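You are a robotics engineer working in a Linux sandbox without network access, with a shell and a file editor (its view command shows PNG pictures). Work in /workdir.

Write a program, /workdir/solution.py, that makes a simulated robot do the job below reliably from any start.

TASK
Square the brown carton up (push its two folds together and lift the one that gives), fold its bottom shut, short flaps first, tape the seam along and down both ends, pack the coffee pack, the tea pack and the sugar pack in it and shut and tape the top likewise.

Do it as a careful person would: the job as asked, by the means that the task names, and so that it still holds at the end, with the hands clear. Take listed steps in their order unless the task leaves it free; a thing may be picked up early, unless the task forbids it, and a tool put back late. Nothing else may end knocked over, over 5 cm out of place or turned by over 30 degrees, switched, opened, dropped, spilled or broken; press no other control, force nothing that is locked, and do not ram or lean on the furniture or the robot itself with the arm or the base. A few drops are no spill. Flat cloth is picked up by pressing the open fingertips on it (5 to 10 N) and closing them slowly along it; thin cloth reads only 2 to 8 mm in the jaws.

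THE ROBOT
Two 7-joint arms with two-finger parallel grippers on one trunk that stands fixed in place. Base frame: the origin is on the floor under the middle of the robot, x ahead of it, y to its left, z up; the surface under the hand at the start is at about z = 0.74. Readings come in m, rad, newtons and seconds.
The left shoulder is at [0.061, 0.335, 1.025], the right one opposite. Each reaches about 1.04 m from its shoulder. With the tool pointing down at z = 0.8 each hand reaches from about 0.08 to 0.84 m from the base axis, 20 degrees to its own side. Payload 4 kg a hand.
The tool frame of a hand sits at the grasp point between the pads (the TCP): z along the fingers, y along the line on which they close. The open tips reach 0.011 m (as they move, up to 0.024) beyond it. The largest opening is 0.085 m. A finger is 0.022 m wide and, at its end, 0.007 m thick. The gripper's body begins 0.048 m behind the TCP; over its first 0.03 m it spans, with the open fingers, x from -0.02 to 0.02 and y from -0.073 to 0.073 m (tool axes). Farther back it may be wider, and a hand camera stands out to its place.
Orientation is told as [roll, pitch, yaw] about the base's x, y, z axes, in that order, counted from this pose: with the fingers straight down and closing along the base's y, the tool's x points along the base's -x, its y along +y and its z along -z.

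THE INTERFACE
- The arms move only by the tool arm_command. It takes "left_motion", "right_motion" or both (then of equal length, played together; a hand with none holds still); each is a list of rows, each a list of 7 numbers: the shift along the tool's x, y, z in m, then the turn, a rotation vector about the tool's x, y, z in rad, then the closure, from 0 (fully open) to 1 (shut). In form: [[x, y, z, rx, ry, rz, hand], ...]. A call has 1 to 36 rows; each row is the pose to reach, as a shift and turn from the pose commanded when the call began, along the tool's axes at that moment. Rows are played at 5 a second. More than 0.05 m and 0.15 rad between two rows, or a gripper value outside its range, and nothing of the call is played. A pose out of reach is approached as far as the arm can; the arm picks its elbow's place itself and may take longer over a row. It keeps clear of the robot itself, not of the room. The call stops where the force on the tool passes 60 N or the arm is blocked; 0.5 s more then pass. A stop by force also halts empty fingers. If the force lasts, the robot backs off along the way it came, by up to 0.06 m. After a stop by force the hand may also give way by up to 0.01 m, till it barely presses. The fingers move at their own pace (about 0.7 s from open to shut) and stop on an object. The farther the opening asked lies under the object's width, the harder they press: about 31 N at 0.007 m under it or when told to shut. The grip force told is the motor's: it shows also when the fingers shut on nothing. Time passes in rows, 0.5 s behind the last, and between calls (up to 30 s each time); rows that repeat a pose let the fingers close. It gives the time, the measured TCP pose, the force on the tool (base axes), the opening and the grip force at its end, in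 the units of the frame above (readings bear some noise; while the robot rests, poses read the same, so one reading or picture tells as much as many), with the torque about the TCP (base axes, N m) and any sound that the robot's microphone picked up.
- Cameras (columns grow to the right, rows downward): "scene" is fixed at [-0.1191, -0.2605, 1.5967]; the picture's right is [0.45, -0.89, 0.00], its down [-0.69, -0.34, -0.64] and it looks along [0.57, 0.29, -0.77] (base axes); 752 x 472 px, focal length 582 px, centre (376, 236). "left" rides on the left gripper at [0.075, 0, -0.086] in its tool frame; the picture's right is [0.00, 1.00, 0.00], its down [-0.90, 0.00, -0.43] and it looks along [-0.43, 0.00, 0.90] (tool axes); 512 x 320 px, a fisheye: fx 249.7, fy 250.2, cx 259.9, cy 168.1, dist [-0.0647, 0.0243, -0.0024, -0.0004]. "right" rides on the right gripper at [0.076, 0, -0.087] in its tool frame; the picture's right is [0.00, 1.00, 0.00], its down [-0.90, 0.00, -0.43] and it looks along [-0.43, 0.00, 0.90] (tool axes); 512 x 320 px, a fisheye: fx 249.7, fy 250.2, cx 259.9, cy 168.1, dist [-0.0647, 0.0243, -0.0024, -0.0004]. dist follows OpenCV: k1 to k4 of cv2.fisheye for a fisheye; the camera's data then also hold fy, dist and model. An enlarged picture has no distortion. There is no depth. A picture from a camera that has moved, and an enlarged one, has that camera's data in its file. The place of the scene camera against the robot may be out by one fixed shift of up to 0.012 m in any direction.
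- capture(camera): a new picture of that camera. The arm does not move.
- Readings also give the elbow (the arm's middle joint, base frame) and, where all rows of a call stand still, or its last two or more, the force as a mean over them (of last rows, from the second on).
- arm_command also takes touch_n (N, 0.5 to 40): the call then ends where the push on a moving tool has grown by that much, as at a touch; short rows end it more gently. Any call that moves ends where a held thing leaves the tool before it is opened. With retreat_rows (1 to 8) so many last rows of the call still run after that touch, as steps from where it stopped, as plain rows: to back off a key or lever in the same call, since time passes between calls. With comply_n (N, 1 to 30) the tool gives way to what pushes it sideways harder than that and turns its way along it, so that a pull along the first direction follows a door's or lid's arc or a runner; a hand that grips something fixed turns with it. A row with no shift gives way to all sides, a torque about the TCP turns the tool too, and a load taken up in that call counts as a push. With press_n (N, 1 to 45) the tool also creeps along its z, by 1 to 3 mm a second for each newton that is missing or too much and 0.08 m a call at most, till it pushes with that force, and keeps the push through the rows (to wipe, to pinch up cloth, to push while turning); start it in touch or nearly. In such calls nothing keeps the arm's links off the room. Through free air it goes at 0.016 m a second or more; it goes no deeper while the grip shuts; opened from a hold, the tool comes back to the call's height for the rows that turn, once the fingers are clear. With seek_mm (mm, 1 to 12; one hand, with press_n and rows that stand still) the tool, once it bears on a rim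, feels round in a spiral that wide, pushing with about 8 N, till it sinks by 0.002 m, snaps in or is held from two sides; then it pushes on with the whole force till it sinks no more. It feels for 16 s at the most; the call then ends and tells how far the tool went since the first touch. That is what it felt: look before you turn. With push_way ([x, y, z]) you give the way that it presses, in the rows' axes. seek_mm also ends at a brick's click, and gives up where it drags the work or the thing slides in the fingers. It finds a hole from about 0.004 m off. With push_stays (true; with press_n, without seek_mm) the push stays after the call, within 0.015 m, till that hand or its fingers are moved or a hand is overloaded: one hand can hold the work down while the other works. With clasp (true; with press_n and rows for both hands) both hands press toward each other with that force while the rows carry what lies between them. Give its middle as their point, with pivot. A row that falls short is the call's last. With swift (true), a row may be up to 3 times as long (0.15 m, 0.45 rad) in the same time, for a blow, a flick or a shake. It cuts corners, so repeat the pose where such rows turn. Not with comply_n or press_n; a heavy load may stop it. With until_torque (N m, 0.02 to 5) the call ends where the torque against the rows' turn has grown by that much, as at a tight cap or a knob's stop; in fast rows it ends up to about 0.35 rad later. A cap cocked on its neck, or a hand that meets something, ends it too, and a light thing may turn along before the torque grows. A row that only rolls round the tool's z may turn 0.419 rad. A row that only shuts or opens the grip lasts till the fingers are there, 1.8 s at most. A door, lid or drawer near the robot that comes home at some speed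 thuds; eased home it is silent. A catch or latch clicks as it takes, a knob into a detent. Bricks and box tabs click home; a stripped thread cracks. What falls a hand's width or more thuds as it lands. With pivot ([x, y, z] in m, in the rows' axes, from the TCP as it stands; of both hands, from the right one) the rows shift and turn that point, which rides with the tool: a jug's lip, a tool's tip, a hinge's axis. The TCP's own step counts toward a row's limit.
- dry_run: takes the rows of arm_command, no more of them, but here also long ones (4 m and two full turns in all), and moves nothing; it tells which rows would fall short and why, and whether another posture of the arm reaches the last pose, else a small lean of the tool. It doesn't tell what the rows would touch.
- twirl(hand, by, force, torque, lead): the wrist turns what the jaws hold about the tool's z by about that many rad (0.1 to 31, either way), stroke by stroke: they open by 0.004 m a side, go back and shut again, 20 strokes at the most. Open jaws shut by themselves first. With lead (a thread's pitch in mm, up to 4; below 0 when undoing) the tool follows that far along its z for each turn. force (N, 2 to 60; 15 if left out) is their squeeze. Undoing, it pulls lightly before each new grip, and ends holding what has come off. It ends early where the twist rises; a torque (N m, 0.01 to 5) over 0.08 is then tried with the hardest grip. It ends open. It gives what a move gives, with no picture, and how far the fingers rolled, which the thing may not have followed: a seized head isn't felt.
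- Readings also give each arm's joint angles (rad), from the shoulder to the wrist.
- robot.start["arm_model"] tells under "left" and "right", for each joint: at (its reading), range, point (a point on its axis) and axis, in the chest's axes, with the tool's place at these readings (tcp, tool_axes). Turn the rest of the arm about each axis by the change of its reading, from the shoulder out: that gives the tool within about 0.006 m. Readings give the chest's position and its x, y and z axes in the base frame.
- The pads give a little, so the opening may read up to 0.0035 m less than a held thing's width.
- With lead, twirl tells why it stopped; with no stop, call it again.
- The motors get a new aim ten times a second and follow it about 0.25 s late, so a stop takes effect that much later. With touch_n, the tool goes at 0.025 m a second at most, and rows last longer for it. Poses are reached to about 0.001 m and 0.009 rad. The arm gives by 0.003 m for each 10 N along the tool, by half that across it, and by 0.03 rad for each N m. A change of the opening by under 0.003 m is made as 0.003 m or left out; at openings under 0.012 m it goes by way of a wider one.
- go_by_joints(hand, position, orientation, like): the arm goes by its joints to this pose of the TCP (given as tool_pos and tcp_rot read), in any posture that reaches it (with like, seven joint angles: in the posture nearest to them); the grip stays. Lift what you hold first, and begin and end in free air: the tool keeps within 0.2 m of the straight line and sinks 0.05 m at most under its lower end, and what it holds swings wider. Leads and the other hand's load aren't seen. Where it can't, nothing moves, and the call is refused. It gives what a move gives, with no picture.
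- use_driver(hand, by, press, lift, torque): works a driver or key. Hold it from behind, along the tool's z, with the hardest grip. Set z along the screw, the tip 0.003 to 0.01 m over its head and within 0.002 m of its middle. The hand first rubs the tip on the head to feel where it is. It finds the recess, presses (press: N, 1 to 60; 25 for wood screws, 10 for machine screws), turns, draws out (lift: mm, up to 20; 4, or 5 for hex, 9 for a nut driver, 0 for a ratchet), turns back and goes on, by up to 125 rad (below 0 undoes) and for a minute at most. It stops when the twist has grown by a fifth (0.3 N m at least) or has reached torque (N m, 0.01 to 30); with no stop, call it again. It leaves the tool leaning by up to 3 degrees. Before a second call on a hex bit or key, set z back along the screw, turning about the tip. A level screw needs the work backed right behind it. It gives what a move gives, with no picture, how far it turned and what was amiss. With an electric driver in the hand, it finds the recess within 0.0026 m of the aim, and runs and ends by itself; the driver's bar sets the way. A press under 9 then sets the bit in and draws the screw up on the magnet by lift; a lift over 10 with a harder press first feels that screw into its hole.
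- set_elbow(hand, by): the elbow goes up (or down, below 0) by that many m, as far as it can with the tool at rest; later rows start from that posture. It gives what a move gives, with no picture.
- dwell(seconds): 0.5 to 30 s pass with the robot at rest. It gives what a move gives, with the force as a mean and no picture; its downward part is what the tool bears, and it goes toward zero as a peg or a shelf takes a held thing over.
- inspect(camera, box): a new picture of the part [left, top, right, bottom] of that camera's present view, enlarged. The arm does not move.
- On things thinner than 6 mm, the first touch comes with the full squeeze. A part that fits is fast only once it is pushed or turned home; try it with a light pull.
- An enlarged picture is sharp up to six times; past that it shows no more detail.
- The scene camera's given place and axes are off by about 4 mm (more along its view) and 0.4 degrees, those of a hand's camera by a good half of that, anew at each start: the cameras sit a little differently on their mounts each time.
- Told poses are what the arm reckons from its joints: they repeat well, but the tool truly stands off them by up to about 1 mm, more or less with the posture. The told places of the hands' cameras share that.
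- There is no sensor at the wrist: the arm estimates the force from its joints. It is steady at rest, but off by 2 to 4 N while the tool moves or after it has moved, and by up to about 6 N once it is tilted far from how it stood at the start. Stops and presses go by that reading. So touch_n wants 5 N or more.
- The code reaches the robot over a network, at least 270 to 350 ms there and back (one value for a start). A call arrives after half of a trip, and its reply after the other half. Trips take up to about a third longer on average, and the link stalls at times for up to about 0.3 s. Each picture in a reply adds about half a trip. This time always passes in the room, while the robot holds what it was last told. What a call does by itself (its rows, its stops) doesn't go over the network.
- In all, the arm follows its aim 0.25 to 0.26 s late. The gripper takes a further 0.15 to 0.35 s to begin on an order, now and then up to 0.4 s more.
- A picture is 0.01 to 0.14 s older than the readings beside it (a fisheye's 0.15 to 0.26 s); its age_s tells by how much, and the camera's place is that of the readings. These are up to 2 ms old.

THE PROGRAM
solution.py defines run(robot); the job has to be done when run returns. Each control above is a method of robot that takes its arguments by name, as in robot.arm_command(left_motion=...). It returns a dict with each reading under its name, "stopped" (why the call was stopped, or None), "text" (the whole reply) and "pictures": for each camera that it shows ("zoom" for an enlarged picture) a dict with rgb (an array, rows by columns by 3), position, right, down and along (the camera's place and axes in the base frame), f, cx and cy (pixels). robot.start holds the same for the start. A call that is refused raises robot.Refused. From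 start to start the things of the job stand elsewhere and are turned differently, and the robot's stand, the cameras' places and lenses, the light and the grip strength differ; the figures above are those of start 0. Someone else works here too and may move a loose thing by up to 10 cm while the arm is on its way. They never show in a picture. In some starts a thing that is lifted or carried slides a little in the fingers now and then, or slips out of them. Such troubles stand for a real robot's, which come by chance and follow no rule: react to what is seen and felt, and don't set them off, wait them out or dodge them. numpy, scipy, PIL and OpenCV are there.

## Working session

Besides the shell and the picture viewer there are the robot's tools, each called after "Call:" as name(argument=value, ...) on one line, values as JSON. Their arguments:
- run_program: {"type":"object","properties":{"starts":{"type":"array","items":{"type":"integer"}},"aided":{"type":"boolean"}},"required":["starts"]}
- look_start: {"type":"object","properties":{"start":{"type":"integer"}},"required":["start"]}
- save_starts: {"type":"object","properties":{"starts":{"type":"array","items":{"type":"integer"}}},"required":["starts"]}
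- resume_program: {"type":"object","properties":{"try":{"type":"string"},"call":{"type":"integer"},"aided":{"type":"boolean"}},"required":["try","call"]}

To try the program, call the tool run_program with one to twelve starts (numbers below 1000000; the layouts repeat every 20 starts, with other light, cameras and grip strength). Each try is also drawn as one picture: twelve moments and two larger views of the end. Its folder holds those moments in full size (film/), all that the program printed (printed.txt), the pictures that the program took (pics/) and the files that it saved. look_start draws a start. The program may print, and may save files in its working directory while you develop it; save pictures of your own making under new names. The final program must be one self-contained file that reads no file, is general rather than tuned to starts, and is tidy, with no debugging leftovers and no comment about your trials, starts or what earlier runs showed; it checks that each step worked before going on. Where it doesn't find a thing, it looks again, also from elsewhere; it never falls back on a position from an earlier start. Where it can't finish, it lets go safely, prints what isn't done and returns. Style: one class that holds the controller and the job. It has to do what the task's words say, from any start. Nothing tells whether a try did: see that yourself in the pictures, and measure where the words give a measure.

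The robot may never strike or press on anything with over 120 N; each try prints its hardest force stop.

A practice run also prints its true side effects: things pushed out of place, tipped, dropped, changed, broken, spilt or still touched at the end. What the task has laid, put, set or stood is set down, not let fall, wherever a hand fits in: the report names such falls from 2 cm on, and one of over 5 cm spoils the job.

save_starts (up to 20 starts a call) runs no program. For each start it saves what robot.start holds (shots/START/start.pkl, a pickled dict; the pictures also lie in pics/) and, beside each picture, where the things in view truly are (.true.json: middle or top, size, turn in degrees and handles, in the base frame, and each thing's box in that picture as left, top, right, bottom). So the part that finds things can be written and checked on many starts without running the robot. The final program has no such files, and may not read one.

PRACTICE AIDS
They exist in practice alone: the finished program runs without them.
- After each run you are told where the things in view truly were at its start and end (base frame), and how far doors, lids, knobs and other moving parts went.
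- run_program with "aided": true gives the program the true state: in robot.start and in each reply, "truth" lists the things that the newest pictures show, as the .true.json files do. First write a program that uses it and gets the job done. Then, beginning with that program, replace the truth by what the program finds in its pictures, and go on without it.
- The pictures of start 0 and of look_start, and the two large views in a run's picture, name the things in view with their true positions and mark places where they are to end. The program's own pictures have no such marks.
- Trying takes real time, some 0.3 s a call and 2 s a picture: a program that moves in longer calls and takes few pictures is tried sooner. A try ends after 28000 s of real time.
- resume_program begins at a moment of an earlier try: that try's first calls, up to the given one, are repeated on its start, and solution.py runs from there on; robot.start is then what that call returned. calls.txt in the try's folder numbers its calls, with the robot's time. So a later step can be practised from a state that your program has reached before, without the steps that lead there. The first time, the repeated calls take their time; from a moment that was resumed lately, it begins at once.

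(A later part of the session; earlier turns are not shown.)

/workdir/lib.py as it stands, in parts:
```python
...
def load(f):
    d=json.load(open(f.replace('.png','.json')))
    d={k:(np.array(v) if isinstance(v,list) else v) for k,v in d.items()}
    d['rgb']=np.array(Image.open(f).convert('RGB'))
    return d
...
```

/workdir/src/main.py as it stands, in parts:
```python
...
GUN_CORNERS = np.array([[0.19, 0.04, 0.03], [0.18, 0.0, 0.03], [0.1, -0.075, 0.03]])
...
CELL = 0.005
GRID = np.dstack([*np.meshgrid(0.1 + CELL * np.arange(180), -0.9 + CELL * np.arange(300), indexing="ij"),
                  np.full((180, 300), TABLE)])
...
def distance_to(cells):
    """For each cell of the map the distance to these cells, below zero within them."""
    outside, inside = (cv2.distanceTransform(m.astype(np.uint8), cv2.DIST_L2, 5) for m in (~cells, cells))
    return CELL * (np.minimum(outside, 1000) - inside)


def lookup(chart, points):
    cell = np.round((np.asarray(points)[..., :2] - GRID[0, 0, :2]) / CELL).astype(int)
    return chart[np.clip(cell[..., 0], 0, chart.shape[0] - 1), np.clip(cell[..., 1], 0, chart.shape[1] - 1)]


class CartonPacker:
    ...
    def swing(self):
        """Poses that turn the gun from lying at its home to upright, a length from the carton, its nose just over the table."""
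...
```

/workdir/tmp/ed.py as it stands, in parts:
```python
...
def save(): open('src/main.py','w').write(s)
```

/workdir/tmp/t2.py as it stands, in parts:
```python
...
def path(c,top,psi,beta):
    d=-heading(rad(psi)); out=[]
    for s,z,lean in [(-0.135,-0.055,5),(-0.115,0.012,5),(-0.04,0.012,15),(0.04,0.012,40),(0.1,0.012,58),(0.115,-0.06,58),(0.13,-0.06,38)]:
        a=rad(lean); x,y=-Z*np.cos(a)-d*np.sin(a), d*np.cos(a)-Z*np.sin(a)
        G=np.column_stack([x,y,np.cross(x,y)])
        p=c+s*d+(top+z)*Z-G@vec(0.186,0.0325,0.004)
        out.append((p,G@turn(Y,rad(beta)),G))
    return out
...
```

```bash
cd /workdir && sed -n 900,1347p src/main.py
```

```text
        self.follow({"left": [tips("left", opened)] * 2, "right": [astride(opened, 0.004, 0.075), astride(opened + 5)]}, speed=0.04)
        angles = np.linspace(opened + 5, 105, 7)
        self.follow({"left": [tips("left", a) for a in angles], "right": [astride(a) for a in angles]}, speed=0.04)
        self.move("left", tips("left", 105, -0.012, 0.002), speed=0.015)
        self.move("left", tips("left", 105, -0.05, 0.04), tips("left", 105, -0.14, 0.08))
        self.move("right", *(astride(a) for a in range(110, 136, 5)), speed=0.04)
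        self.call("dwell", seconds=3)
        self.move("right", *(astride(a, 0) for a in range(130, 89, -10)), astride(90, 0.04), speed=0.04)

    def square_up(self):
        """Open the flat carton to a square tube and stand that on its top flaps."""
        opened = 0
        for higher in (0, 0.001, -0.0007, 0.002, 0, 0.001):
            if opened < 15:
                place = self.line_up()
            if opened < 80:
                self.open_out(place, opened, higher)
            views = self.look_at(self.spot)
            images = [tint(view, "brown") for view in views]
            place, score, opened = max(((*fit(views, images, tube_outline(angle), place, 0.07, 0.3), angle)
                                        for angle in (5, 20, 35, 50, 65, 80, 90)), key=lambda f: f[1])
            opened *= score > 0.5
            if opened >= 80 and self.roll_over(place, 0.0735, 0.1225, 30, 120, 10):
                self.slide_path = []
                return
        raise Failed("the carton's folds did not give")

    def roll_over(self, place, start, end, roll_from, roll_to, last_tilt):
        """Clasp the end walls at height `start`, turn the carton about the line between the hands and set it on the spot."""
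        squeeze, air = -0.0075, 0.17
        here, there = vec(place[0], place[1], wrap(place[2], np.pi / 2)), vec(*self.spot[:2], 0)

        def pose(hand, where, height, roll, tilt, gap):
            out = SIDE[hand] * Y
            level = turn(Y, rad(roll)) @ axes(-out, Z)
            upper = np.sign(level[2, 0])
            edge = on_table(where, (LONG + gap) * out + height * Z + 0.011 * upper * level[:, 0])
            return tip_at(edge, turn(Z, where[2]) @ level @ turn(Y, -upper * rad(tilt)), 0.045, upper)

        def turning(hand):
            return [pose(hand, there, air, roll, 0, squeeze) for roll in np.linspace(roll_from, roll_to, 13)]

        def turned(hand, up, gap):
            return pose(hand, there, end + up, roll_to, last_tilt, gap)

        self.approach({h: [pose(h, here, start + 0.13, roll_from, 30, 0.06), pose(h, here, start, roll_from, 30, 0),
                           *turning(h), turned(h, 0, 0)] for h in HANDS})
        self.both(lambda h: [pose(h, here, start, roll_from, 30, 0.025)])
        if not self.clasp(lambda h: [pose(h, here, start, roll_from, 30, squeeze)], Y, 8):
            return False
        self.both(lambda h: [pose(h, here, start + 0.04, roll_from, 30, squeeze), pose(h, here, air, roll_from, 15, squeeze),
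                             pose(h, there, air, roll_from, 0, squeeze)], speed=0.1, spin=0.4)
        self.both(turning, spin=0.5)
        self.both(lambda h: [pose(h, there, air, roll_to, last_tilt / 2, squeeze), turned(h, 0.02, squeeze)], speed=0.1, spin=0.4)
        self.both(lambda h: [turned(h, 0, squeeze), turned(h, 0, 0.01)], speed=0.04)
        self.clasping = False
        self.both(lambda h: [turned(h, 0, 0.04), turned(h, 0.15, 0.05)])
        return True

    def clasp(self, poses, line, least):
        """Bring the hands together along a line; tell if each of them presses on the carton, else part them again."""
        self.both(poses, speed=0.04)
        self.clasping = (self.force("left") - self.force("right")) @ line > 2 * least
        if not self.clasping:
            self.spread(0.03, 0, speed=0.04)
        return self.clasping

    def swivel(self, place, rim, yaw):
        """Clasp the standing carton from left and right and slide it to the work spot, turned to this yaw."""
        skew = wrap(place[2], np.pi / 2)
        half = LONG if abs(np.sin(place[2])) > 0.7 else SHORT
        here, there = vec(place[0], place[1], skew), vec(*self.spot[:2], skew + yaw - place[2])

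        def pose(hand, share, gap, up=0.0):
            where = here + share * (there - here)
            out = SIDE[hand] * turn(Z, where[2]) @ Y
            return tip_at(on_table(where) + (half + gap) * out + (rim - 0.03 + up) * Z, leaning(out, 4, -out), 0.06, 1)

        def arc(hand):
            return [pose(hand, share, -0.003) for share in np.linspace(0, 1, 10)]

        self.approach({h: [pose(h, 0, 0.025, 0.13), *arc(h)] for h in HANDS})
        self.both(lambda h: [pose(h, 0, 0.025)])
        if not self.clasp(lambda h: arc(h)[:1], turn(Z, skew) @ Y, 3):
            return
        self.both(arc, speed=0.08, spin=0.4)
        self.both(lambda h: [pose(h, 1, 0.012)], speed=0.04)
        self.clasping = False
        self.both(lambda h: [pose(h, 1, 0.012, 0.05), pose(h, 0.83, 0.04, 0.09), pose(h, 0.55, 0.06, 0.13),
                             pose(h, 0.28, 0.06, 0.13), pose(h, 0, 0.06, 0.13)])

    def settle(self, rim, yaw):
        """The place of the standing carton, once it is at the work spot with its seam at this yaw."""
        for _ in range(4):
            place, self.views = self.find_carton(rim, yaw)
            if (abs(place - vec(*self.spot[:2], yaw)) < (0.015, 0.015, 0.09)).all():
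                return place
            self.swivel(place, rim, yaw)
        raise Failed("the carton does not stay at the work spot")

    def quarter_turn(self, place, rim):
        yaw = np.pi / 2 * round(place[2] / (np.pi / 2))
        self.swivel(place, rim, yaw + self.sense() * np.pi / 2)
        return self.settle(rim, np.pi / 2 - yaw)

    def sense(self):
        """Which way the carton is turned: the arm on whose side it stands takes the far wall."""
        return 1 if self.spot[1] < 0.03 else -1

    def fold_short(self, place, rim, over):
        """Fold both short flaps in, past shut, and hold them till their creases have set."""
        def pose(hand, angle):
            out, a = SIDE[hand] * heading(place[2]), rad(angle)
            along, face = Z * np.cos(a) - out * np.sin(a), out * np.cos(a) + Z * np.sin(a)
            point = on_table(place) + 0.1 * out + (rim - BOARD) * Z + np.interp(angle, [68, 88], [0.056, 0.042]) * along
            return tip_at(point + BOARD * face, leaning(out, 15, out), 0.0, np.interp(angle, [68, 88], [-1, 1]))

        self.approach({h: [moved(pose(h, -20), 0.06 * Z), pose(h, 90)] for h in HANDS})
        self.both(lambda h: [pose(h, -20)])
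        self.both(lambda h: [pose(h, a) for a in (*range(-10, over, 10), over)], speed=0.05)
        self.call("dwell", seconds=6)
        self.both(lambda h: [pose(h, a) for a in range(over - 10, int(0.6 * over) - 20, -10)], speed=0.05)
        self.spread(0.03, 0.08)

    def short_flaps_down(self, place, rim):
        """Tell by a look straight down whether neither short flap still stands."""
        self.approach({h: [(on_table(place, vec(0.127 * SIDE[h], 0, rim + 0.15)), axes(-Z, -SIDE[h] * Y), 0.085)] for h in HANDS})
        for hand in HANDS:
            view = self.look(hand)
            flap = [[on_table(place, vec(SIDE[hand] * LONG, y, rim + z)) for y in (-0.03, 0, 0.03)] for z in (0.045, 0.06)]
            if sample(view, tint(view, "brown"), np.array(flap)).mean() > 0.7:
                return False
        return True

    def fold_long(self, place, rim, packed):
        """Fold both long flaps shut and hold them till their creases have set."""
        left = heading(place[2] + np.pi / 2)

        def pose(hand, angle, up=0.0):
            out, a = SIDE[hand] * left, rad(angle)
            along, face = Z * np.cos(a) - out * np.sin(a), out * np.cos(a) + Z * np.sin(a)
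            point = on_table(place) + 0.07 * out + (rim + up) * Z + np.interp(angle, [58, 72], [0.052, 0.032]) * along
            return tip_at(point + BOARD * face, leaning(out, 25, out), 0.04, np.interp(angle, [58, 72], [-1, 1]))

        def fold(hand):
            return [*(pose(hand, a) for a in range(-10, 91, 10)), pose(hand, 90, -0.008)]

        def pin(up):
            return tip_at(on_table(place) + 0.026 * left + (rim + up) * Z, leaning(left, 5, left), 0.085)

        routes = {h: [pose(h, -20, 0.06), *fold(h)] for h in HANDS}
        if packed:      # the short flaps could not be bent far, so one hand keeps them down at first
            self.approach(dict(routes, left=[pin(0.11), pin(0), *fold("left")]))
            self.move("left", pin(0.05), pin(0), speed=0.06)
            if self.move("left", pin(-0.03), speed=0.02, touch_n=15):
                self.shift("left", -0.003 * Z, speed=0.02)
            self.move("right", pose("right", -20))
            self.move("right", *fold("right"), speed=0.05)
            self.move("left", pin(0.095), pose("left", -20, 0.05), pose("left", -20), speed=0.1)
            self.move("left", *fold("left"), speed=0.05)
        else:
            self.approach(routes)
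            self.both(lambda h: [pose(h, -20)])
            self.both(fold, speed=0.05)
        self.call("dwell", seconds=4)
        shut = all(self.force(hand)[2] < 25 for hand in HANDS)
        self.spread(0.02, 0.05, speed=0.05)
        if not shut:
            raise Failed("the long flaps do not lie flat")

    def shut(self, rim, packed):
        for _ in range(3):
            place = self.settle(rim, np.pi / 2)
            self.fold_short(place, rim, 108 if packed else 158)
            if self.short_flaps_down(place, rim):
                return self.fold_long(self.quarter_turn(self.settle(rim, np.pi / 2), rim), rim, packed)
        raise Failed("the short flaps do not stay down")

    def turn_upright(self):
        if not any(self.roll_over(self.settle(BOTTOM_RIM, np.pi / 2), 0.10, 0.0755, 205, 25, 30) for _ in range(3)):
            raise Failed("the carton could not be clasped")
        self.settle(TOP_RIM, np.pi / 2)

    # ---- the tape gun

    def gun_grip(self, place, upturned=False):
        return on_table(place, HANDLE_END if upturned else GRIP_FROM_HUB), axes(-Z, heading(place[2]))

    def hub_in_hand(self):
        """Where the hub of the held gun is, in the axes of the hand."""
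        view, (p, R), step = self.look("right"), self.measured("right"), 0.0005
        plane = HUB + step * np.dstack([*np.mgrid[-100:100, -100:100], np.zeros((200, 200))])
        red = (sample(view, tint(view, "red"), p + plane @ R.T) > 0.5).astype(np.uint8)
        rims = cv2.findContours(cv2.morphologyEx(red, cv2.MORPH_OPEN, np.ones((5, 5), np.uint8)),
                                cv2.RETR_EXTERNAL, cv2.CHAIN_APPROX_NONE)[0]
        if not rims:
            return np.full(3, np.inf)
        (column, row), radius = cv2.minEnclosingCircle(max(rims, key=cv2.contourArea))
        camera = (view["position"] - p) @ R
        return camera + (plane[0, 0] + step * vec(row, column, 0) - camera) * HUB_RADIUS / (radius * step)

    def seated(self, pose):
        """The hand's pose that puts the gun where it would be at this pose had it not slid in the jaws."""
        pitch = 0.9 * self.slid[2] / HUB[0]
        R = pose[1] @ turn(Y, pitch)
        return pose[0] - (self.slid[0] + pitch * HUB[2]) * R[:, 0], R

    def swing(self):
        """Poses that turn the gun from lying at its home to upright, a length from the carton, its nose just over the table."""
        start = self.gun_grip(self.gun_home)[0]
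        end, poses = self.spot + vec(0.02, -0.33, 0), []
        for share, pitch in ((0, 0), (0.25, 3), (0.5, 10), (0.7, 22), (0.85, 38), (0.95, 55), (1, 72), (1, 90)):
            nose = heading(self.gun_home[2] * (1 - share) - share * np.pi / 2)
            R = axes(-Z, nose) @ turn(Y, -rad(pitch))
            height = TABLE + np.interp(pitch, [55, 72], [0.006, 0.02]) - (GUN_CORNERS @ R[2]).min()
            poses.append((vec(*(start + share * (end - start))[:2], height), R))
        return poses

    def find_gun(self, then):
        """Bring the right hand over the gun's handle, where a close look shows it."""
        for _ in range(4):
            expected = self.places["gun"]
            p, R = self.gun_grip(expected)
            self.approach({"right": [(p + 0.17 * Z, R, 0.05), self.gun_grip(expected, self.upturned), *then]})
            if not self.look_closely("right", "gun"):
                self.search("gun")
            elif (abs(wrap(self.places["gun"] - expected, 2 * np.pi)) < (0.012, 0.012, 0.15)).all():
                return
        raise Failed("the tape gun could not be reached")

    def grip_gun(self):
        """Close on the handle, as near to the roll as the fingers get down beside it."""
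        p, R = self.gun_grip(self.places["gun"], self.upturned)
        self.move("right", (p + 0.1 * Z, R))
        for back in (0, 0.003, 0.006):
            grip = (p - back * R[:, 0], R)
            self.move("right", moved(grip, 0.055 * Z))
            if not self.move("right", grip, touch_n=12):
                break
        if self.p["right"][2] > p[2] + 0.004 or not self.grip("right", HANDLE_WIDTH):
            raise Slipped("the tape gun is not in the jaws")
        self.seat, self.slid = self.hub_in_hand() - back * X, np.zeros(3)

    def turn_gun_over(self):
        """Lift the upturned gun by its handle's end, so that it swings down in the jaws, and lay it on its other side."""
        length, over = 0.275, vec(self.spot[0], self.spot[1] - 0.26, TABLE)

        def pose(back, height, lean):
            return over - back * Y + height * Z, leaning(-Y, lean, -Y)

        p, R = self.gun_grip(self.places["gun"], True)
        height = 0.33 if p[1] < self.spot[1] - 0.1 else 0.5
        turning = min(([(over - 0.07 * Y + height * Z, axes(-Z, heading(yaw))) for yaw in np.linspace(self.places["gun"][2], end, 5)]
                       for end in (-np.pi / 2, 3 * np.pi / 2)), key=lambda poses: self.posture("right", [(p, R), *poses])[1])
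        self.find_gun([*turning, pose(0, 0.3, 50)])
        self.grip_gun()
        self.jaws("right", HANDLE_WIDTH - 0.003)
        self.move("right", (p + 0.25 * Z, R), moved(self.overhead("right", (p, R)), (height - 0.35) * Z), *turning, speed=0.12)
        self.jaws("right", 0.01)
        self.move("right", pose(0.07, 0.33, 0), pose(0, 0.3, 50), speed=0.1, spin=0.5)
        self.move("right", pose(0, 0.17, 50), touch_n=7)
        height = self.p["right"][2] - TABLE
        steep = np.arcsin(min(height / length, 0.99))
        arc = [pose(length * (np.cos(a) - np.cos(steep)), 0.027 + (height - 0.027) * np.sin(a) / np.sin(steep),
                    np.interp(a, [0.2, 0.8], [0, 50])) for a in np.linspace(steep, 0, 9)]
        self.move("right", *arc[:-1], speed=0.06, spin=0.4)
        self.move("right", arc[-1], touch_n=10)
        self.release("right", 0.05)
        self.shift("right", 0.1 * Z)
        self.search("gun")

    def gun_slid(self):
        """Note how the gun has moved in the jaws, and tell how far."""
        self.slid = np.clip(self.hub_in_hand() - self.seat, -0.02, 0.02)
        return abs(self.slid).max()

    def lay_gun_down(self):
        """Set the held gun down at its home, from just above."""
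        self.gun_slid()
        grip = self.seated(self.gun_grip(self.gun_home))
        self.move("right", moved(grip, -0.012 * Z), touch_n=10)
        self.release("right", 0.05)
        self.move("right", moved(grip, 0.17 * Z))
        self.places["gun"] = self.gun_home

    def gun_at_home(self):
        return not self.upturned and (abs(wrap(self.places["gun"] - self.gun_home, 2 * np.pi)) < (0.02, 0.02, 0.15)).all()

    def bring_gun_home(self):
        home = self.gun_grip(self.gun_home)
        self.search("gun")
        for _ in range(5):
            if self.upturned:
                self.turn_gun_over()
                continue
            self.find_gun([home])
            if self.gun_at_home():
                return
            up = Z * (0.02 if abs(wrap(self.places["gun"][2] - self.gun_home[2], 2 * np.pi)) < 0.6 else 0.2)
            self.grip_gun()
            self.move("right", (self.p["right"] + up, self.R["right"]), moved(home, up), moved(home, 0.02 * Z), speed=0.15)
            self.lay_gun_down()
        raise Failed("the tape gun could not be put back")

    def tape(self, rim, end, misses):
        """Lay one strip up the far end wall and along the seam, and note whether it ran unbroken.

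        With each miss so far, the roller is pressed harder and the gun may have slid more in the jaws.
        """
        def hold(up):
            return tip_at(on_table(place, vec(-0.06, 0, rim + up)), leaning(-X, 25, X), 0.06, -1)

        def gun(x, up, y=0.0):
            R = turn(Z, place[2]) @ axes(Y, -Z)
            return self.seated((on_table(place, vec(x, y, rim + up)) - R @ ROLLER, R))

        def roll_to(x):
            """Roll along the seam under a steady press; tell if the tape held and the roller ran freely."""
            ahead = (x - (self.p["right"] + self.R["right"] @ ROLLER - on_table(place)) @ heading(place[2])) * heading(place[2])
            still = [(self.p["right"], self.R["right"])] * 5
            self.move("right", *still, moved(still[0], ahead), speed=0.03, press_n=press, push_way=(-Z @ self.R["right"]).tolist())
            return "snap" not in self.heard and self.opening("right") < HANDLE_WIDTH + 0.002

        def begin_strip():
            """Roll up the far wall and over its edge while the left hand holds the carton; tell if the tape is being drawn."""
            wall = np.interp(self.now["right_grip_force"], [20, 28], [0.097, 0.102]) - 0.001 * misses   # weak jaws give way
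            self.move("left", hold(-0.0055), speed=0.05)
            self.move("right", gun(0.119, -0.062), gun(wall, -0.052), gun(wall, -0.042), speed=0.02)
            self.heard = []
            self.move("right", gun(wall, 0.005), gun(wall, 0.016), gun(0.092, 0.012), speed=0.02)
            return "rip" in self.heard and roll_to(0.03)

        place, swing, self.slid = self.settle(rim, 0), self.swing(), np.zeros(3)
        low, leeway = 0.035 - rim, 0.007 + 0.002 * misses
        self.find_gun([*swing, gun(0.13, low), gun(-0.09, 0.01)])
        if not self.gun_at_home():
            raise Slipped("the tape gun is not at its place")
        self.approach({"left": [hold(0.1), hold(0)]})
        self.grip_gun()
        self.move("left", hold(0.06), hold(-0.0055), speed=0.05)
        if not 3 < self.force("left")[2] < 25:
            raise Failed("the flaps do not lie flat under the hand")
        self.move("right", *swing, speed=0.12, spin=0.5)
        if self.gun_slid() < leeway:
            self.move("right", gun(0.13, low, -0.13), gun(0.13, low), gun(0.13, -0.062), speed=0.12)
            self.call("dwell", seconds=0.5)
            press = float(np.clip(14 + misses / 2 + self.force("right")[2], 8, 22))     # 10 N more than the gun reads in the air
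            if self.gun_slid() < leeway and begin_strip():
                self.move("left", hold(0.03), moved(hold(0.12), 0.22 * Y))
                self.strips[end] = roll_to(-0.088) and self.heard.count("rip") >= 6
                p, R = gun(-0.075, 0.09)
                self.move("right", gun(-0.088, 0.03), (p, turn(Y, rad(20)) @ R), speed=0.1)     # drawn away and tipped, the tape parts
                self.move("right", gun(-0.05, 0.035, -0.08), gun(-0.03, 0.0, -0.15), swing[-1], speed=0.2)
            else:
                self.shift("right", 0.025 * Z, speed=0.05)
                behind = gun(0.13, self.p["right"][2] - gun(0, 0)[0][2])
                self.move("right", behind, gun(0.13, low + 0.01), gun(0.13, low + 0.01, -0.13), swing[-1], speed=0.1)
        self.move("right", *swing[::-1], speed=0.12, spin=0.5)
        self.lay_gun_down()
        if not (self.look_closely("right", "gun") and self.gun_at_home()):
            raise Slipped("the tape gun is not at its place")

    def taped(self, place, rim):
        """Whether tape shows all along the seam, and for each hand whether it does on the end wall that it faces."""
        def redder(view, points):
            across = np.array([0, 0.008, -0.008, 0.045, -0.045, 0.052, -0.052])[:, None] * Y
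            colour = sample(view, view["colour"], on_table(place, np.array(points)[:, None] + across))
            redness = colour[..., 0] / (colour[..., 1] + 1e-6)
            return redness[:, :3].mean(1) > 1.07 * redness[:, 3:].mean(1)

        seam = np.any([redder(view, [vec(x, 0, rim) for x in np.linspace(-0.08, 0.08, 11)]) for view in self.views], 0)
        ends = {view["hand"]: redder(view, [vec(SIDE[view["hand"]] * LONG, 0, rim - down) for down in (0.012, 0.022, 0.032)])
                for view in self.views}
        return seam.all(), {hand: end.sum() >= 2 for hand, end in ends.items()}

    def lay_strip(self, rim, end):
        for misses in range(7):
            try:
                if self.places["gun"] is None:
                    self.bring_gun_home()
                if not self.strips[end]:
                    self.tape(rim, end, misses)
                if self.strips[end]:
                    return
            except Slipped as reason:
                print(f"The hands look for the tape gun, because {reason}.")
                self.release("right", 0.06)
                self.places["gun"] = None
        raise Failed("no unbroken strip of tape could be laid")

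    def seal(self, rim):
        """Tape the seam from each end wall in turn, until it is covered and taped down both."""
        self.strips = [False, False]
        leaving = "left" if self.sense() > 0 else "right"
        for attempt in range(6):
            end = attempt % 2
            if not self.strips[end]:
                self.lay_strip(rim, end)
            place = self.quarter_turn(self.settle(rim, 0), rim)
            seam, ends = self.taped(place, rim)
            self.strips[end] = ends[leaving] and seam
            if all(self.strips) and all(ends.values()):
                return
            self.swivel(place, rim, (1 + self.sense()) * np.pi / 2)
        raise Failed("the tape does not cover the seam and both ends")

    # ---- the job

    def steps(self):
        return [("find the things", self.survey),
                ("make room for the carton", self.make_room),
                ("square the carton up", self.square_up),
                ("fold the bottom shut", lambda: self.shut(BOTTOM_RIM, False)),
                ("tape the bottom", lambda: self.seal(BOTTOM_RIM)),
                ("turn the carton upright", self.turn_upright),
                ("pack the coffee, the tea and the sugar", self.fill),
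                ("fold the top shut", lambda: self.shut(TOP_RIM, True)),
                ("tape the top", lambda: self.seal(TOP_RIM))]

    def let_go(self):
        """Set down whatever the hands hold and take them out of the way."""
        if self.clasping:
            self.spread(0, -0.12, touch_n=8)
            apart = 0.03 * unit(self.p["left"] - self.p["right"])
            self.both(lambda h: [(self.p[h] + SIDE[h] * apart, self.R[h])], speed=0.04)
        for hand in HANDS:
            if self.held[hand]:
                upright = axes(-Z, np.cross(Z, self.R[hand][:, 1]))
                self.move(hand, (vec(*self.p[hand][:2], TABLE + 0.02), upright), touch_n=8)
                self.release(hand, self.opening(hand) + 0.012)
        self.rise(*HANDS)

    def run(self):
        steps = self.steps()
        try:
            while steps:
                steps[0][1]()
                print("Done:", steps.pop(0)[0])
        except (Failed, self.robot.Refused) as reason:
            print(f"Stopped, because {reason}. Not done:", "; ".join(name for name, _ in steps))
        try:
            self.let_go()
        except (Failed, self.robot.Refused) as reason:
            print(f"The hands could not be taken clear, because {reason}.")


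def run(robot):
    CartonPacker(robot).run()
```

```bash
cd /workdir && cat src/dev.py && cat mk2.py && cat tmp/k1.py && cat lg.py
```

```text
# ======== development only ========
import pickle, base64, zlib, sys, time as _time
_fit = fit
FITS = []
def fit(*a):
    r = _fit(*a); FITS.append(round(float(r[1]), 2)); return r

class Dev(CartonPacker):
    def __init__(self, robot):
        if STATE:
            S = pickle.loads(zlib.decompress(base64.b64decode(STATE)))
            robot.start = dict(robot.start, arm_model=S["model"]); robot.start.setdefault("chest position", S["chest"])
        super().__init__(robot)
        self.T, self.shots, self.depth = {}, [], 0
        if STATE:
            self.__dict__.update(S); self.g = {h: self.opening(h) for h in HANDS}
        for n in PACKS: self.stances.setdefault(n, (*PACKS[n][1], 0))
        if STATE and self.gun_home is None and "gun" in self.places: self.gun_home = self.places["gun"]
    def note(self, *a):
        print(f"{self.now['time']:.0f}", *a)
    def st(self, hand):
        L = self.now
        return f"{hand[0]}{np.round(L[hand+'_tool_pos'],4).tolist()} F{L[hand+'_force']} w{L[hand+'_gripper_width']}"
    def call(self, control, **args):
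        who = [f.f_code.co_name for f in self.frames() if f.f_code.co_name not in ("call", "play", "follow", "move", "both", "shift", "<lambda>", "wrapper", "<listcomp>", "<genexpr>")][0]
        try:
            r = super().call(control, **args)
        except self.robot.Refused as e:
            self.note("REFUSED", who, control, args.get("hand"), str(e)[:200]); raise
        if control == "capture":
            self.T.update({t["name"].replace("brown carton ", ""): t for t in r.get("truth", [])}); self.lastT = r.get("truth", [])
        else:
            hands = [h for h in HANDS if h + "_motion" in args or args.get("hand") == h] or HANDS
            extra = [l[:150] for l in r["text"].split("\n") if any(k in l for k in ("reach", "heard", "slid", "short"))]
            if r["stopped"]: extra.append("touch" if "as much as was asked" in r["stopped"] else "STOP " + r["stopped"][:110])
            if extra or who not in ("approach", "rise", "jaws", "spread"):
                self.note("  .", who, *[self.st(h) for h in hands], *(["! " + " | ".join(extra)] if extra else []))
        return r
    def frames(self):
        f = sys._getframe(1)
        while f: yield f; f = f.f_back
    def posture(self, hand, poses):
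        q, cost = super().posture(hand, poses)
        if cost > 0.9 and sys._getframe(1).f_code.co_name == "approach": self.note("cost", hand, sys._getframe(2).f_code.co_name, np.round(q, 1), round(cost, 2))
        return q, cost
    def look(self, hand):
        v = super().look(hand)
        self.shots.append(dict(time=self.now["time"], view={k: x for k, x in v.items() if k != "colour"}, truth=getattr(self, "lastT", []), cast=self.cast[hand],
                               who=[f.f_code.co_name for f in self.frames()][1:5]))
        return v
    def carton_truth(self):
        T = self.T; c = T.get("brown carton")
        if not c: return ""
        return f"true {c['centre']} {c['yaw']:.0f} " + " ".join(f"{''.join(w[0] for w in k.split())}={v['now']:.0f}" for k, v in sorted(T.items()) if abs(v.get("now", 0)) > 1.5)
    def find(self, name, views, *a):
        FITS.clear(); ok = super().find(name, views, *a); p = self.places.get(name); p = np.zeros(3) if p is None else p
        t = self.T.get({"gun": "red tape gun", "flat carton": "brown carton"}.get(name, name + " pack")); e = ""
        if t and ok:
            c, yaw = vec(*t["centre"]), rad(t["yaw"])
            if name == "gun": c = vec(*t["handles"][0]) + turn(Z, yaw) @ vec(0.131, 0.0265, 0)
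            if name == "flat carton": c = c + 0.07 * heading(yaw); yaw += np.pi / 2
            e = f"err {np.round((p[:2]-c[:2])*1e3,1).tolist()} {np.degrees(wrap(p[2]-yaw)):.1f}"
        self.note("find", name + "(up)" * (name == "gun" and self.upturned), ok, np.round(p, 3).tolist(), sorted(FITS)[::-1][:4], e, *([self.stances[name], t and t["centre"][2]] if name in self.fallen else [])); return ok
    def find_carton(self, rim, yaw):
        FITS.clear()
        try: p, v = super().find_carton(rim, yaw)
        except Failed: self.note("carton?", FITS, self.carton_truth()); raise
        self.note("carton", np.round(p, 4).tolist(), FITS, self.carton_truth()); return p, v
    def look_at(self, place):
        self.T = {}; return super().look_at(place)
    def roll_over(self, place, *a):
        self.note("roll", np.round(place, 4).tolist(), FITS[-7:], self.carton_truth()); return super().roll_over(place, *a)
    def open_out(self, place, *a):
        self.note("open", np.round(place, 4).tolist(), a, FITS[-7:], self.carton_truth()); super().open_out(place, *a)
    def choose_spot(self):
        super().choose_spot(); self.note("spot", np.round(self.spot, 3), "edge", GRID[self.bench][:, 0].min().round(3), "left", GRID[self.bench][:, 1].max().round(3))
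    def hub_in_hand(self):
        h = super().hub_in_hand(); self.note("hub", np.round(h * 1e3, 1), "T", np.round(vec(*self.now["right_ft_torque"]) @ self.R["right"], 2), "grip", self.now["right_grip_force"]); return h
    def taped(self, *a):
        r = super().taped(*a); self.note("taped", bool(r[0]), {h: bool(e) for h, e in r[1].items()}); return r
    def stow(self, name):
        r = super().stow(name); self.note("stowed", name, r, FITS[-1:], self.T.get(name + " pack", {}).get("centre")); return r
    def grip(self, hand, width):
        r = super().grip(hand, width); self.note('grip', r, self.opening(hand), round(self.R[hand][2, 1], 2)); return r
    def nudge(self, name):
        self.note("NUDGE", name); super().nudge(name)
    def steps(self):
        def wrap_step(k, step):
            def wrapper():
                S = {n: v for n, v in self.__dict__.items() if n not in ("robot", "now", "shots", "views", "T", "lastT")}
                pickle.dump((self.now["time"], S), open(f"state{k}.pkl", "wb")); self.note("== step", k, f"cpu {_time.process_time():.0f}")
                step()
            return wrapper
        return [(n, wrap_step(k, s)) for k, (n, s) in enumerate(super().steps())][FIRST:LAST] + [("extra", lambda: extra(self))]

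def run(robot):
    import io, contextlib
    job, out = Dev(robot), io.StringIO()
    try:
        with contextlib.redirect_stdout(out):
            job.run()
    finally:
        open("log.txt", "w").write(out.getvalue())
        pickle.dump(job.shots, open("shots.pkl", "wb"))
        print("\n".join(l[:200] for l in out.getvalue().split("\n") if l.startswith(("Stopped", "The "))) or "all done")
"""mk2.py [run first [last]] | final"""
import os,sys,glob,pickle,base64,zlib,re
a=sys.argv[1:]; main=open('src/main.py').read()
if a[:1]==['final']:
    open('solution.py','w').write(main); sys.exit()
state=None; first=0; last=None
if a and a[0]!='-':
    d=sorted(glob.glob('runs/'+a[0]+'*'))[0]; first=int(a[1]); t,S=pickle.load(open(f'{d}/state{first}.pkl','rb'))
    state=base64.b64encode(zlib.compress(pickle.dumps(S))).decode()
    L=[l.split() for l in open(d+'/calls.txt') if l[0].isdigit()]
    print('resume',d,min(L,key=lambda l:abs(float(l[1])-t)),t)
if len(a)>2: last=int(a[2])
open('solution.py','w').write(main[:main.index('def run(robot):')]+open('src/dev.py').read()+(open(os.environ['X']).read() if 'X' in os.environ else '\ndef extra(self): pass\n')+f'\nSTATE={state!r}\nFIRST,LAST={first},{last}\n')
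import sys,glob,pickle,numpy as np
sys.path.insert(0,'src')
from main import *
for d in sorted(glob.glob('runs/056*')+glob.glob('runs/052*')+glob.glob('runs/046*')):
    try: st=pickle.load(open(d+'/state4.pkl','rb'))[1]
    except: continue
    J=CartonPacker.__new__(CartonPacker); J.__dict__.update(st); place=vec(*J.spot[:2],0); J.slid=np.zeros(3)
    def gun(x,up,y=0.0,rim=BOTTOM_RIM):
        R=axes(Y,-Z); return (on_table(place,vec(x,y,rim+up))-R@ROLLER,R)
    sw=J.swing(); p,R=J.gun_grip(J.gun_home)
    route=[(p+0.17*Z,R),(p,R),*sw,gun(0.13,0.035-BOTTOM_RIM,-0.13),gun(0.13,0.035-BOTTOM_RIM),gun(-0.09,0.01)]
    q,c=J.posture('right',[J.overhead('right',route[0]),*route])
    nose=min((pp+RR@GUN_CORNERS[0])[1] for pp,RR in sw); b=GRID[J.bench]
    tall=distance_to(J.tall); near=min(lookup(tall,pp+RR@k) for pp,RR in sw for k in GUN_CORNERS)
    print(d[-3:],np.round(J.spot[:2],2),np.round(p[:2],2),f"cost {c:.2f} nose {nose:.2f} right edge {b[:,1].min():.2f} near edge {b[:,0].min():.2f} tall {near:.2f}")
"""lg.py run [start [from to] [grep]] : compact view of dev logs"""
import sys,glob,re
a=sys.argv[1:]
ds=sorted(glob.glob(f'runs/{a[0]}*'+(f'_start{a[1]}' if len(a)>1 and a[1]!='-' else '')))
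for d in ds:
    L=open(d+'/log.txt').read().split('\n')
    L=[re.sub(r'STOP stopped in row \d+ \((\w)\w+ hand\): the held thing left the tool.*',r'left-tool(\1)',l).replace(', ',',').replace('  . ','') for l in L if l and not l.startswith('Done')]
    if len(a)>=4 and a[2][0].isdigit():
        t=0
        for l in L:
            if l[0].isdigit(): t=float(l.split()[0])
            if float(a[2])<=t<=float(a[3]) and (len(a)<5 or re.search(a[4],l)): print(l[:190])
    else:
        print('##',d[5:],L[-1].split()[0])
        pat=a[2] if len(a)>2 else r'^The|^Stopped|REFUSED|reach|STOP|thud|False|carton\?|cost .* ([2-9]\.|\d\d+\.)\d+$'
        for l in L:
            if re.search(pat,l): print('  ',l[:190])
```

```bash
cd /workdir && cat > tmp/k2.py <<'E'
import sys,glob,pickle,numpy as np
sys.path.insert(0,'src')
from main import *
from PIL import Image
ims=[]
for d in sorted(glob.glob('runs/056*')+glob.glob('runs/052*')+glob.glob('runs/046*')):
    try: st=pickle.load(open(d+'/state4.pkl','rb'))[1]
    except: continue
    J=CartonPacker.__new__(CartonPacker); J.__dict__.update(st)
    sw=J.swing(); b=GRID[J.bench]
    tall=J.tall&(GRID[...,1]>b[:,1].min()+0.04)
    dt=distance_to(tall); near=min(lookup(dt,pp+RR@k) for pp,RR in sw for k in GUN_CORNERS)
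    im=np.zeros((180,300,3),np.uint8); im[J.room]=120; im[J.tall]=(200,0,0)
    for pp,RR in sw:
        for k in GUN_CORNERS:
            c=np.round(((pp+RR@k)[:2]-GRID[0,0,:2])/CELL).astype(int); im[c[0],c[1]]=(0,255,0)
    ims.append(im[::-1,::-1])
    print(d[-3:],f"{near:.2f}",end=' | ')
ims=ims[:24]
while len(ims)%4: ims.append(ims[0]*0)
Image.fromarray(np.vstack([np.hstack(ims[i:i+4]) for i in range(0,len(ims),4)])).save('tmp/a.png')
E
python3 tmp/k2.py
```

```text
100 0.09 | 101 0.13 | 104 0.09 | 106 0.14 | 107 0.11 | 108 0.05 | 109 0.10 | 118 0.08 | 105 0.10 | 113 0.10 | 119 0.05 | 121 0.13 | 122 0.08 | 126 0.14 | 132 0.04 | 134 0.10 | 123 0.16 | 124 0.07 | 127 0.11 | 128 0.05 | 129 0.10 | 130 0.07 | 132 0.05 | 135 0.03 | 136 0.11 | 137 0.10 | 138 0.08 | 
```

View /workdir/tmp/a.png

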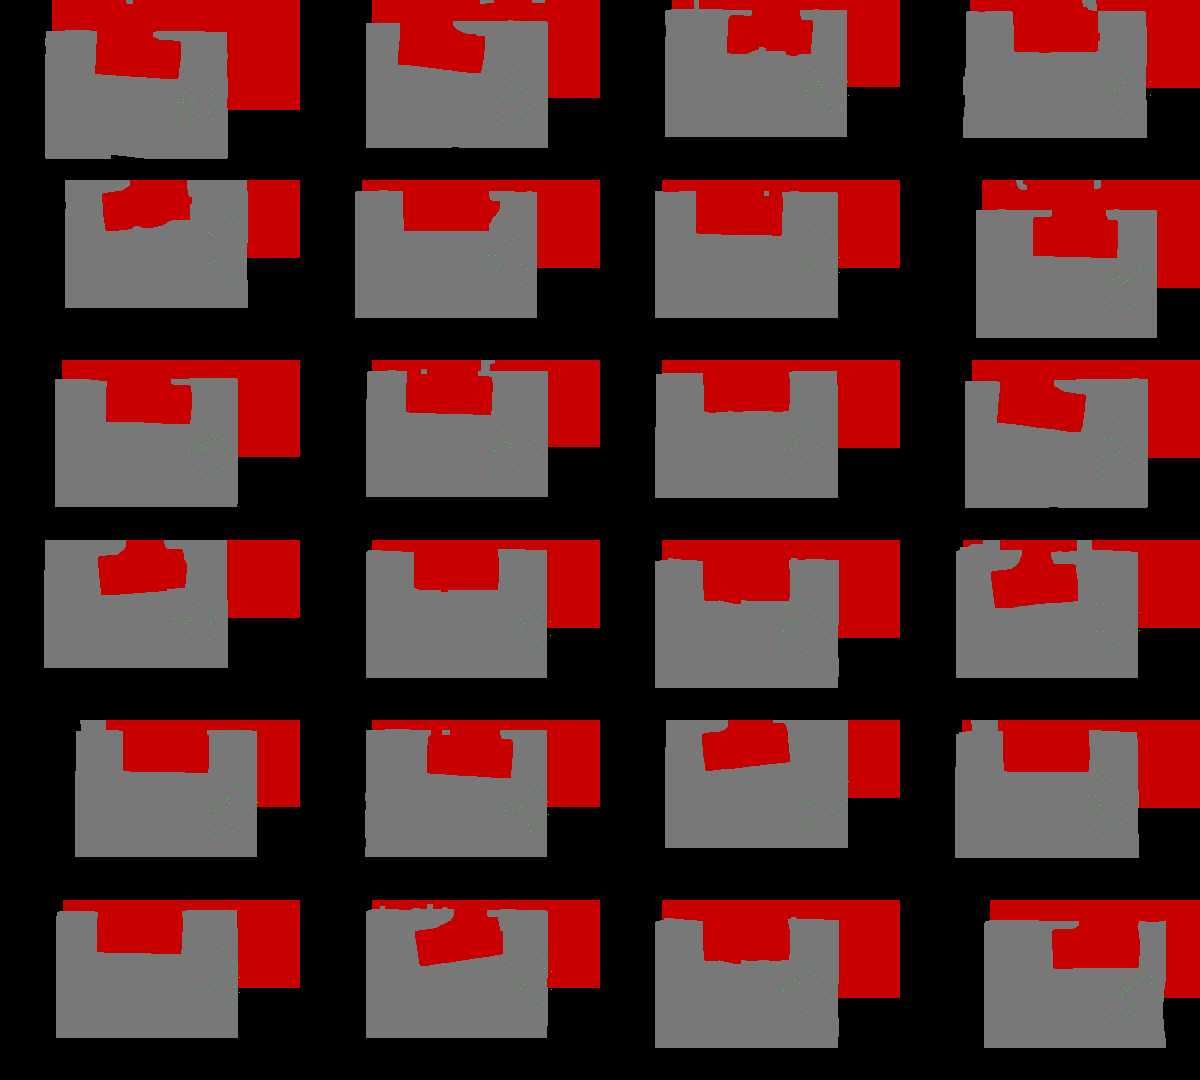

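```bash
cd /workdir && python3 mk2.py
```

```text
(no output)
```

Call:
run_program(starts=[123,131,135,140,141,142,143,144,145,146,147,148], aided=true)

```text
start 123: the program ran to its end; ended at 1775 s after 612 calls; force stops 0; side effects: none; picture: runs/057_start123/film.png
truly, at the start (base frame, m): brown carton middle [0.479, -0.249, 0.742], turned -82.0 degrees; coffee pack middle [0.444, 0.13, 0.76], turned -164.0 degrees; brown carton inside top [0.434, -0.256, 0.813], turned -82.0 degrees; tea pack middle [0.608, -0.086, 0.759], turned 145.0 degrees; sugar pack middle [0.475, -0.058, 0.756], turned 156.0 degrees; red tape gun middle [0.521, -0.583, 0.769], turned 1.0 degrees; brown carton right wall middle [0.503, -0.418, 0.744], turned to 2.0 degrees (shut 90.0, open 0.0); brown carton back wall middle [0.499, -0.388, 0.751], turned to 178.0 degrees (shut 90.0, open 0.0); brown carton left bottom flap middle [0.393, -0.231, 0.748], turned to 0.0 degrees (shut 90.0, open 0.0); brown carton right bottom flap middle [0.421, -0.429, 0.744], turned to -0.0 degrees (shut 90.0, open 0.0); brown carton back top flap middle [0.584, -0.375, 0.751], turned to 0.0 degrees (shut 90.0, open 0.0); brown carton back bottom flap middle [0.413, -0.4, 0.751], turned to 0.0 degrees (shut 90.0, open 0.0); brown carton left wall middle [0.474, -0.219, 0.748], turned to 2.0 degrees (shut 90.0, open 0.0); brown carton front bottom flap middle [0.393, -0.261, 0.742], turned to 0.0 degrees (shut 90.0, open 0.0); brown carton left top flap middle [0.556, -0.208, 0.748], turned to 0.0 degrees (shut 90.0, open 0.0); brown carton front top flap middle [0.564, -0.237, 0.742], turned to 0.0 degrees (shut 90.0, open 0.0)
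truly, at the end (base frame, m): brown carton middle [0.521, -0.149, 0.792], turned -91.0 degrees; brown carton right top flap middle [0.448, -0.213, 0.839], turned to 89.8 degrees (shut 90.0, open 0.0); brown carton left top flap middle [0.45, -0.081, 0.839], turned to 89.8 degrees (shut 90.0, open 0.0); brown carton right wall middle [0.447, -0.249, 0.792], turned to 90.6 degrees (shut 90.0, open 0.0); brown carton left wall middle [0.451, -0.045, 0.792], turned to 90.6 degrees (shut 90.0, open 0.0); brown carton front top flap middle [0.485, -0.148, 0.843], turned to 90.1 degrees (shut 90.0, open 0.0); brown carton back top flap middle [0.413, -0.145, 0.843], turned to 90.1 degrees (shut 90.0, open 0.0); brown carton back wall middle [0.377, -0.145, 0.792], turned to 89.4 degrees (shut 90.0, open 0.0); red tape gun middle [0.52, -0.584, 0.769], turned 3.0 degrees
truly, parts that move: brown carton right wall turns from 90 (shut) to 0 (open) degrees: 2 at the start, 2 to 135 on the way, 90.6 at the end; brown carton back wall turns from 90 (shut) to 0 (open) degrees: 178 at the start, 45 to 178 on the way, 89.4 at the end; brown carton left bottom flap turns from 90 (shut) to 0 (open) degrees: 0 at the start, 0 to 148.9 on the way, 89.7 at the end; brown carton right bottom flap turns from 90 (shut) to 0 (open) degrees: -0 at the start, -0 to 149.6 on the way, 89.7 at the end; brown carton back top flap turns from 90 (shut) to 0 (open) degrees: 0 at the start, -0.1 to 91.2 on the way, 90.1 at the end; brown carton back bottom flap turns from 90 (shut) to 0 (open) degrees: 0 at the start, 0 to 90.3 on the way, 90 at the end; brown carton left wall turns from 90 (shut) to 0 (open) degrees: 2 at the start, 2 to 135 on the way, 90.6 at the end; brown carton front bottom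 flap turns from 90 (shut) to 0 (open) degrees: 0 at the start, 0 to 90.3 on the way, 90 at the end
The sugar slipped out of the hand; looking for it.
The hands look for the tape gun, because the right hand lost what it held.

start 131: the program ran to its end; ended at 1769 s after 604 calls; force stops 0; side effects: none; picture: runs/057_start131/film.png
truly, at the start (base frame, m): brown carton middle [0.643, -0.139, 0.742], turned -131.0 degrees; coffee pack middle [0.476, 0.044, 0.76], turned -29.0 degrees; brown carton inside top [0.609, -0.11, 0.813], turned -131.0 degrees; tea pack middle [0.638, 0.1, 0.759], turned -83.0 degrees; sugar pack middle [0.743, 0.047, 0.756], turned 76.0 degrees; brown carton back wall middle [0.55, -0.244, 0.751], turned to 178.0 degrees (shut 90.0, open 0.0); brown carton back bottom flap middle [0.485, -0.187, 0.751], turned to 0.0 degrees (shut 90.0, open 0.0); brown carton back top flap middle [0.615, -0.301, 0.751], turned to 0.0 degrees (shut 90.0, open 0.0); brown carton front bottom flap middle [0.578, -0.082, 0.742], turned to 0.0 degrees (shut 90.0, open 0.0); brown carton left wall middle [0.662, -0.116, 0.748], turned to 2.0 degrees (shut 90.0, open 0.0); brown carton front top flap middle [0.707, -0.196, 0.742], turned to 0.0 degrees (shut 90.0, open 0.0); brown carton left bottom flap middle [0.6, -0.062, 0.748], turned to 0.0 degrees (shut 90.0, open 0.0); brown carton left top flap middle [0.724, -0.171, 0.748], turned to 0.0 degrees (shut 90.0, open 0.0); red tape gun middle [0.599, -0.511, 0.769], turned 10.0 degrees; carton leaflet middle [0.896, -0.244, 0.873], turned -96.0 degrees; serving board middle [0.63, 0.365, 0.748], turned -90.0 degrees
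truly, at the end (base frame, m): brown carton middle [0.606, -0.069, 0.792], turned -91.0 degrees; brown carton right top flap middle [0.533, -0.136, 0.839], turned to 89.9 degrees (shut 90.0, open 0.0); brown carton left top flap middle [0.536, -0.004, 0.839], turned to 89.9 degrees (shut 90.0, open 0.0); brown carton right wall middle [0.533, -0.172, 0.792], turned to 88.5 degrees (shut 90.0, open 0.0); brown carton left wall middle [0.536, 0.032, 0.792], turned to 88.5 degrees (shut 90.0, open 0.0); brown carton back top flap middle [0.498, -0.071, 0.843], turned to 90.2 degrees (shut 90.0, open 0.0); brown carton front top flap middle [0.571, -0.069, 0.843], turned to 90.2 degrees (shut 90.0, open 0.0); brown carton back wall middle [0.463, -0.071, 0.792], turned to 91.5 degrees (shut 90.0, open 0.0); red tape gun middle [0.598, -0.513, 0.769], turned 10.0 degrees; serving board middle [0.63, 0.365, 0.748], turned -90.0 degrees
truly, parts that move: brown carton back wall turns from 90 (shut) to 0 (open) degrees: 178 at the start, 45 to 178 on the way, 91.5 at the end; brown carton back bottom flap turns from 90 (shut) to 0 (open) degrees: 0 at the start, 0 to 90.3 on the way, 90 at the end; brown carton back top flap turns from 90 (shut) to 0 (open) degrees: 0 at the start, -0.3 to 91 on the way, 90.2 at the end; brown carton front bottom flap turns from 90 (shut) to 0 (open) degrees: 0 at the start, 0 to 90.3 on the way, 90 at the end; brown carton left wall turns from 90 (shut) to 0 (open) degrees: 2 at the start, 2 to 135 on the way, 88.5 at the end; brown carton front top flap turns from 90 (shut) to 0 (open) degrees: 0 at the start, -0.4 to 90.3 on the way, 90.2 at the end; brown carton left bottom flap turns from 90 (shut) to 0 (open) degrees: 0 at the start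, 0 to 147.4 on the way, 89.7 at the end; brown carton left top flap turns from 90 (shut) to 0 (open) degrees: 0 at the start, 0 to 105.5 on the way, 89.9 at the end
The sugar slipped out of the hand; looking for it.

start 135: the program ran to its end; ended at 1610 s after 567 calls; force stops 0; side effects: none; picture: runs/057_start135/film.png
truly, at the start (base frame, m): coffee pack middle [0.368, 0.005, 0.76], turned 171.0 degrees; brown carton inside top [0.4, -0.147, 0.813], turned -100.0 degrees; tea pack middle [0.556, 0.065, 0.759], turned -80.0 degrees; sugar pack middle [0.346, 0.099, 0.756], turned 10.0 degrees; brown carton back top flap middle [0.505, -0.307, 0.751], turned to 0.0 degrees (shut 90.0, open 0.0); brown carton right top flap middle [0.496, -0.336, 0.744], turned to -0.0 degrees (shut 90.0, open 0.0); brown carton back wall middle [0.42, -0.292, 0.751], turned to 178.0 degrees (shut 90.0, open 0.0); brown carton right wall middle [0.415, -0.322, 0.744], turned to 2.0 degrees (shut 90.0, open 0.0); carton leaflet middle [0.752, -0.384, 0.873], turned -89.0 degrees; red tape gun middle [0.466, -0.589, 0.769], turned 12.0 degrees; brown carton right bottom flap middle [0.334, -0.308, 0.744], turned to -0.0 degrees (shut 90.0, open 0.0); brown carton back bottom flap middle [0.335, -0.278, 0.751], turned to 0.0 degrees (shut 90.0, open 0.0); brown carton front top flap middle [0.529, -0.169, 0.742], turned to 0.0 degrees (shut 90.0, open 0.0); brown carton left top flap middle [0.53, -0.139, 0.748], turned to 0.0 degrees (shut 90.0, open 0.0); brown carton left wall middle [0.449, -0.125, 0.748], turned to 2.0 degrees (shut 90.0, open 0.0); brown carton left bottom flap middle [0.368, -0.111, 0.748], turned to 0.0 degrees (shut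 90.0, open 0.0)
truly, at the end (base frame, m): brown carton middle [0.506, -0.154, 0.792], turned -91.0 degrees; brown carton right top flap middle [0.432, -0.221, 0.839], turned to 89.9 degrees (shut 90.0, open 0.0); brown carton left top flap middle [0.437, -0.089, 0.839], turned to 89.8 degrees (shut 90.0, open 0.0); brown carton right wall middle [0.432, -0.257, 0.792], turned to 87.8 degrees (shut 90.0, open 0.0); brown carton left wall middle [0.437, -0.053, 0.792], turned to 87.8 degrees (shut 90.0, open 0.0); brown carton back top flap middle [0.398, -0.157, 0.843], turned to 90.2 degrees (shut 90.0, open 0.0); brown carton front top flap middle [0.471, -0.153, 0.843], turned to 90.2 degrees (shut 90.0, open 0.0); brown carton back wall middle [0.363, -0.156, 0.792], turned to 92.2 degrees (shut 90.0, open 0.0); red tape gun middle [0.465, -0.586, 0.769], turned 13.0 degrees; carton leaflet middle [0.752, -0.384, 0.873], turned -89.0 degrees; serving board middle [0.48, 0.315, 0.748], turned -90.0 degrees
truly, parts that move: brown carton back top flap turns from 90 (shut) to 0 (open) degrees: 0 at the start, -0.1 to 90.9 on the way, 90.2 at the end; brown carton right top flap turns from 90 (shut) to 0 (open) degrees: -0 at the start, -0 to 106.6 on the way, 89.9 at the end; brown carton back wall turns from 90 (shut) to 0 (open) degrees: 178 at the start, 45.8 to 178 on the way, 92.2 at the end; brown carton right wall turns from 90 (shut) to 0 (open) degrees: 2 at the start, 2 to 134.2 on the way, 87.8 at the end; brown carton right bottom flap turns from 90 (shut) to 0 (open) degrees: -0 at the start, -0 to 149.3 on the way, 89.7 at the end; brown carton back bottom flap turns from 90 (shut) to 0 (open) degrees: 0 at the start, 0 to 90.3 on the way, 90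 at the end; brown carton front top flap turns from 90 (shut) to 0 (open) degrees: 0 at the start, -0.2 to 90.3 on the way, 90.2 at the end; brown carton left top flap turns from 90 (shut) to 0 (open) degrees: 0 at the start, 0 to 105.5 on the way, 89.8 at the end
The hands look for the tape gun, because the right hand lost what it held.
The hands look for the tape gun, because the right hand lost what it held.

start 140: the program ran to its end; ended at 1591 s after 557 calls; force stops 0; side effects: none; picture: runs/057_start140/film.png
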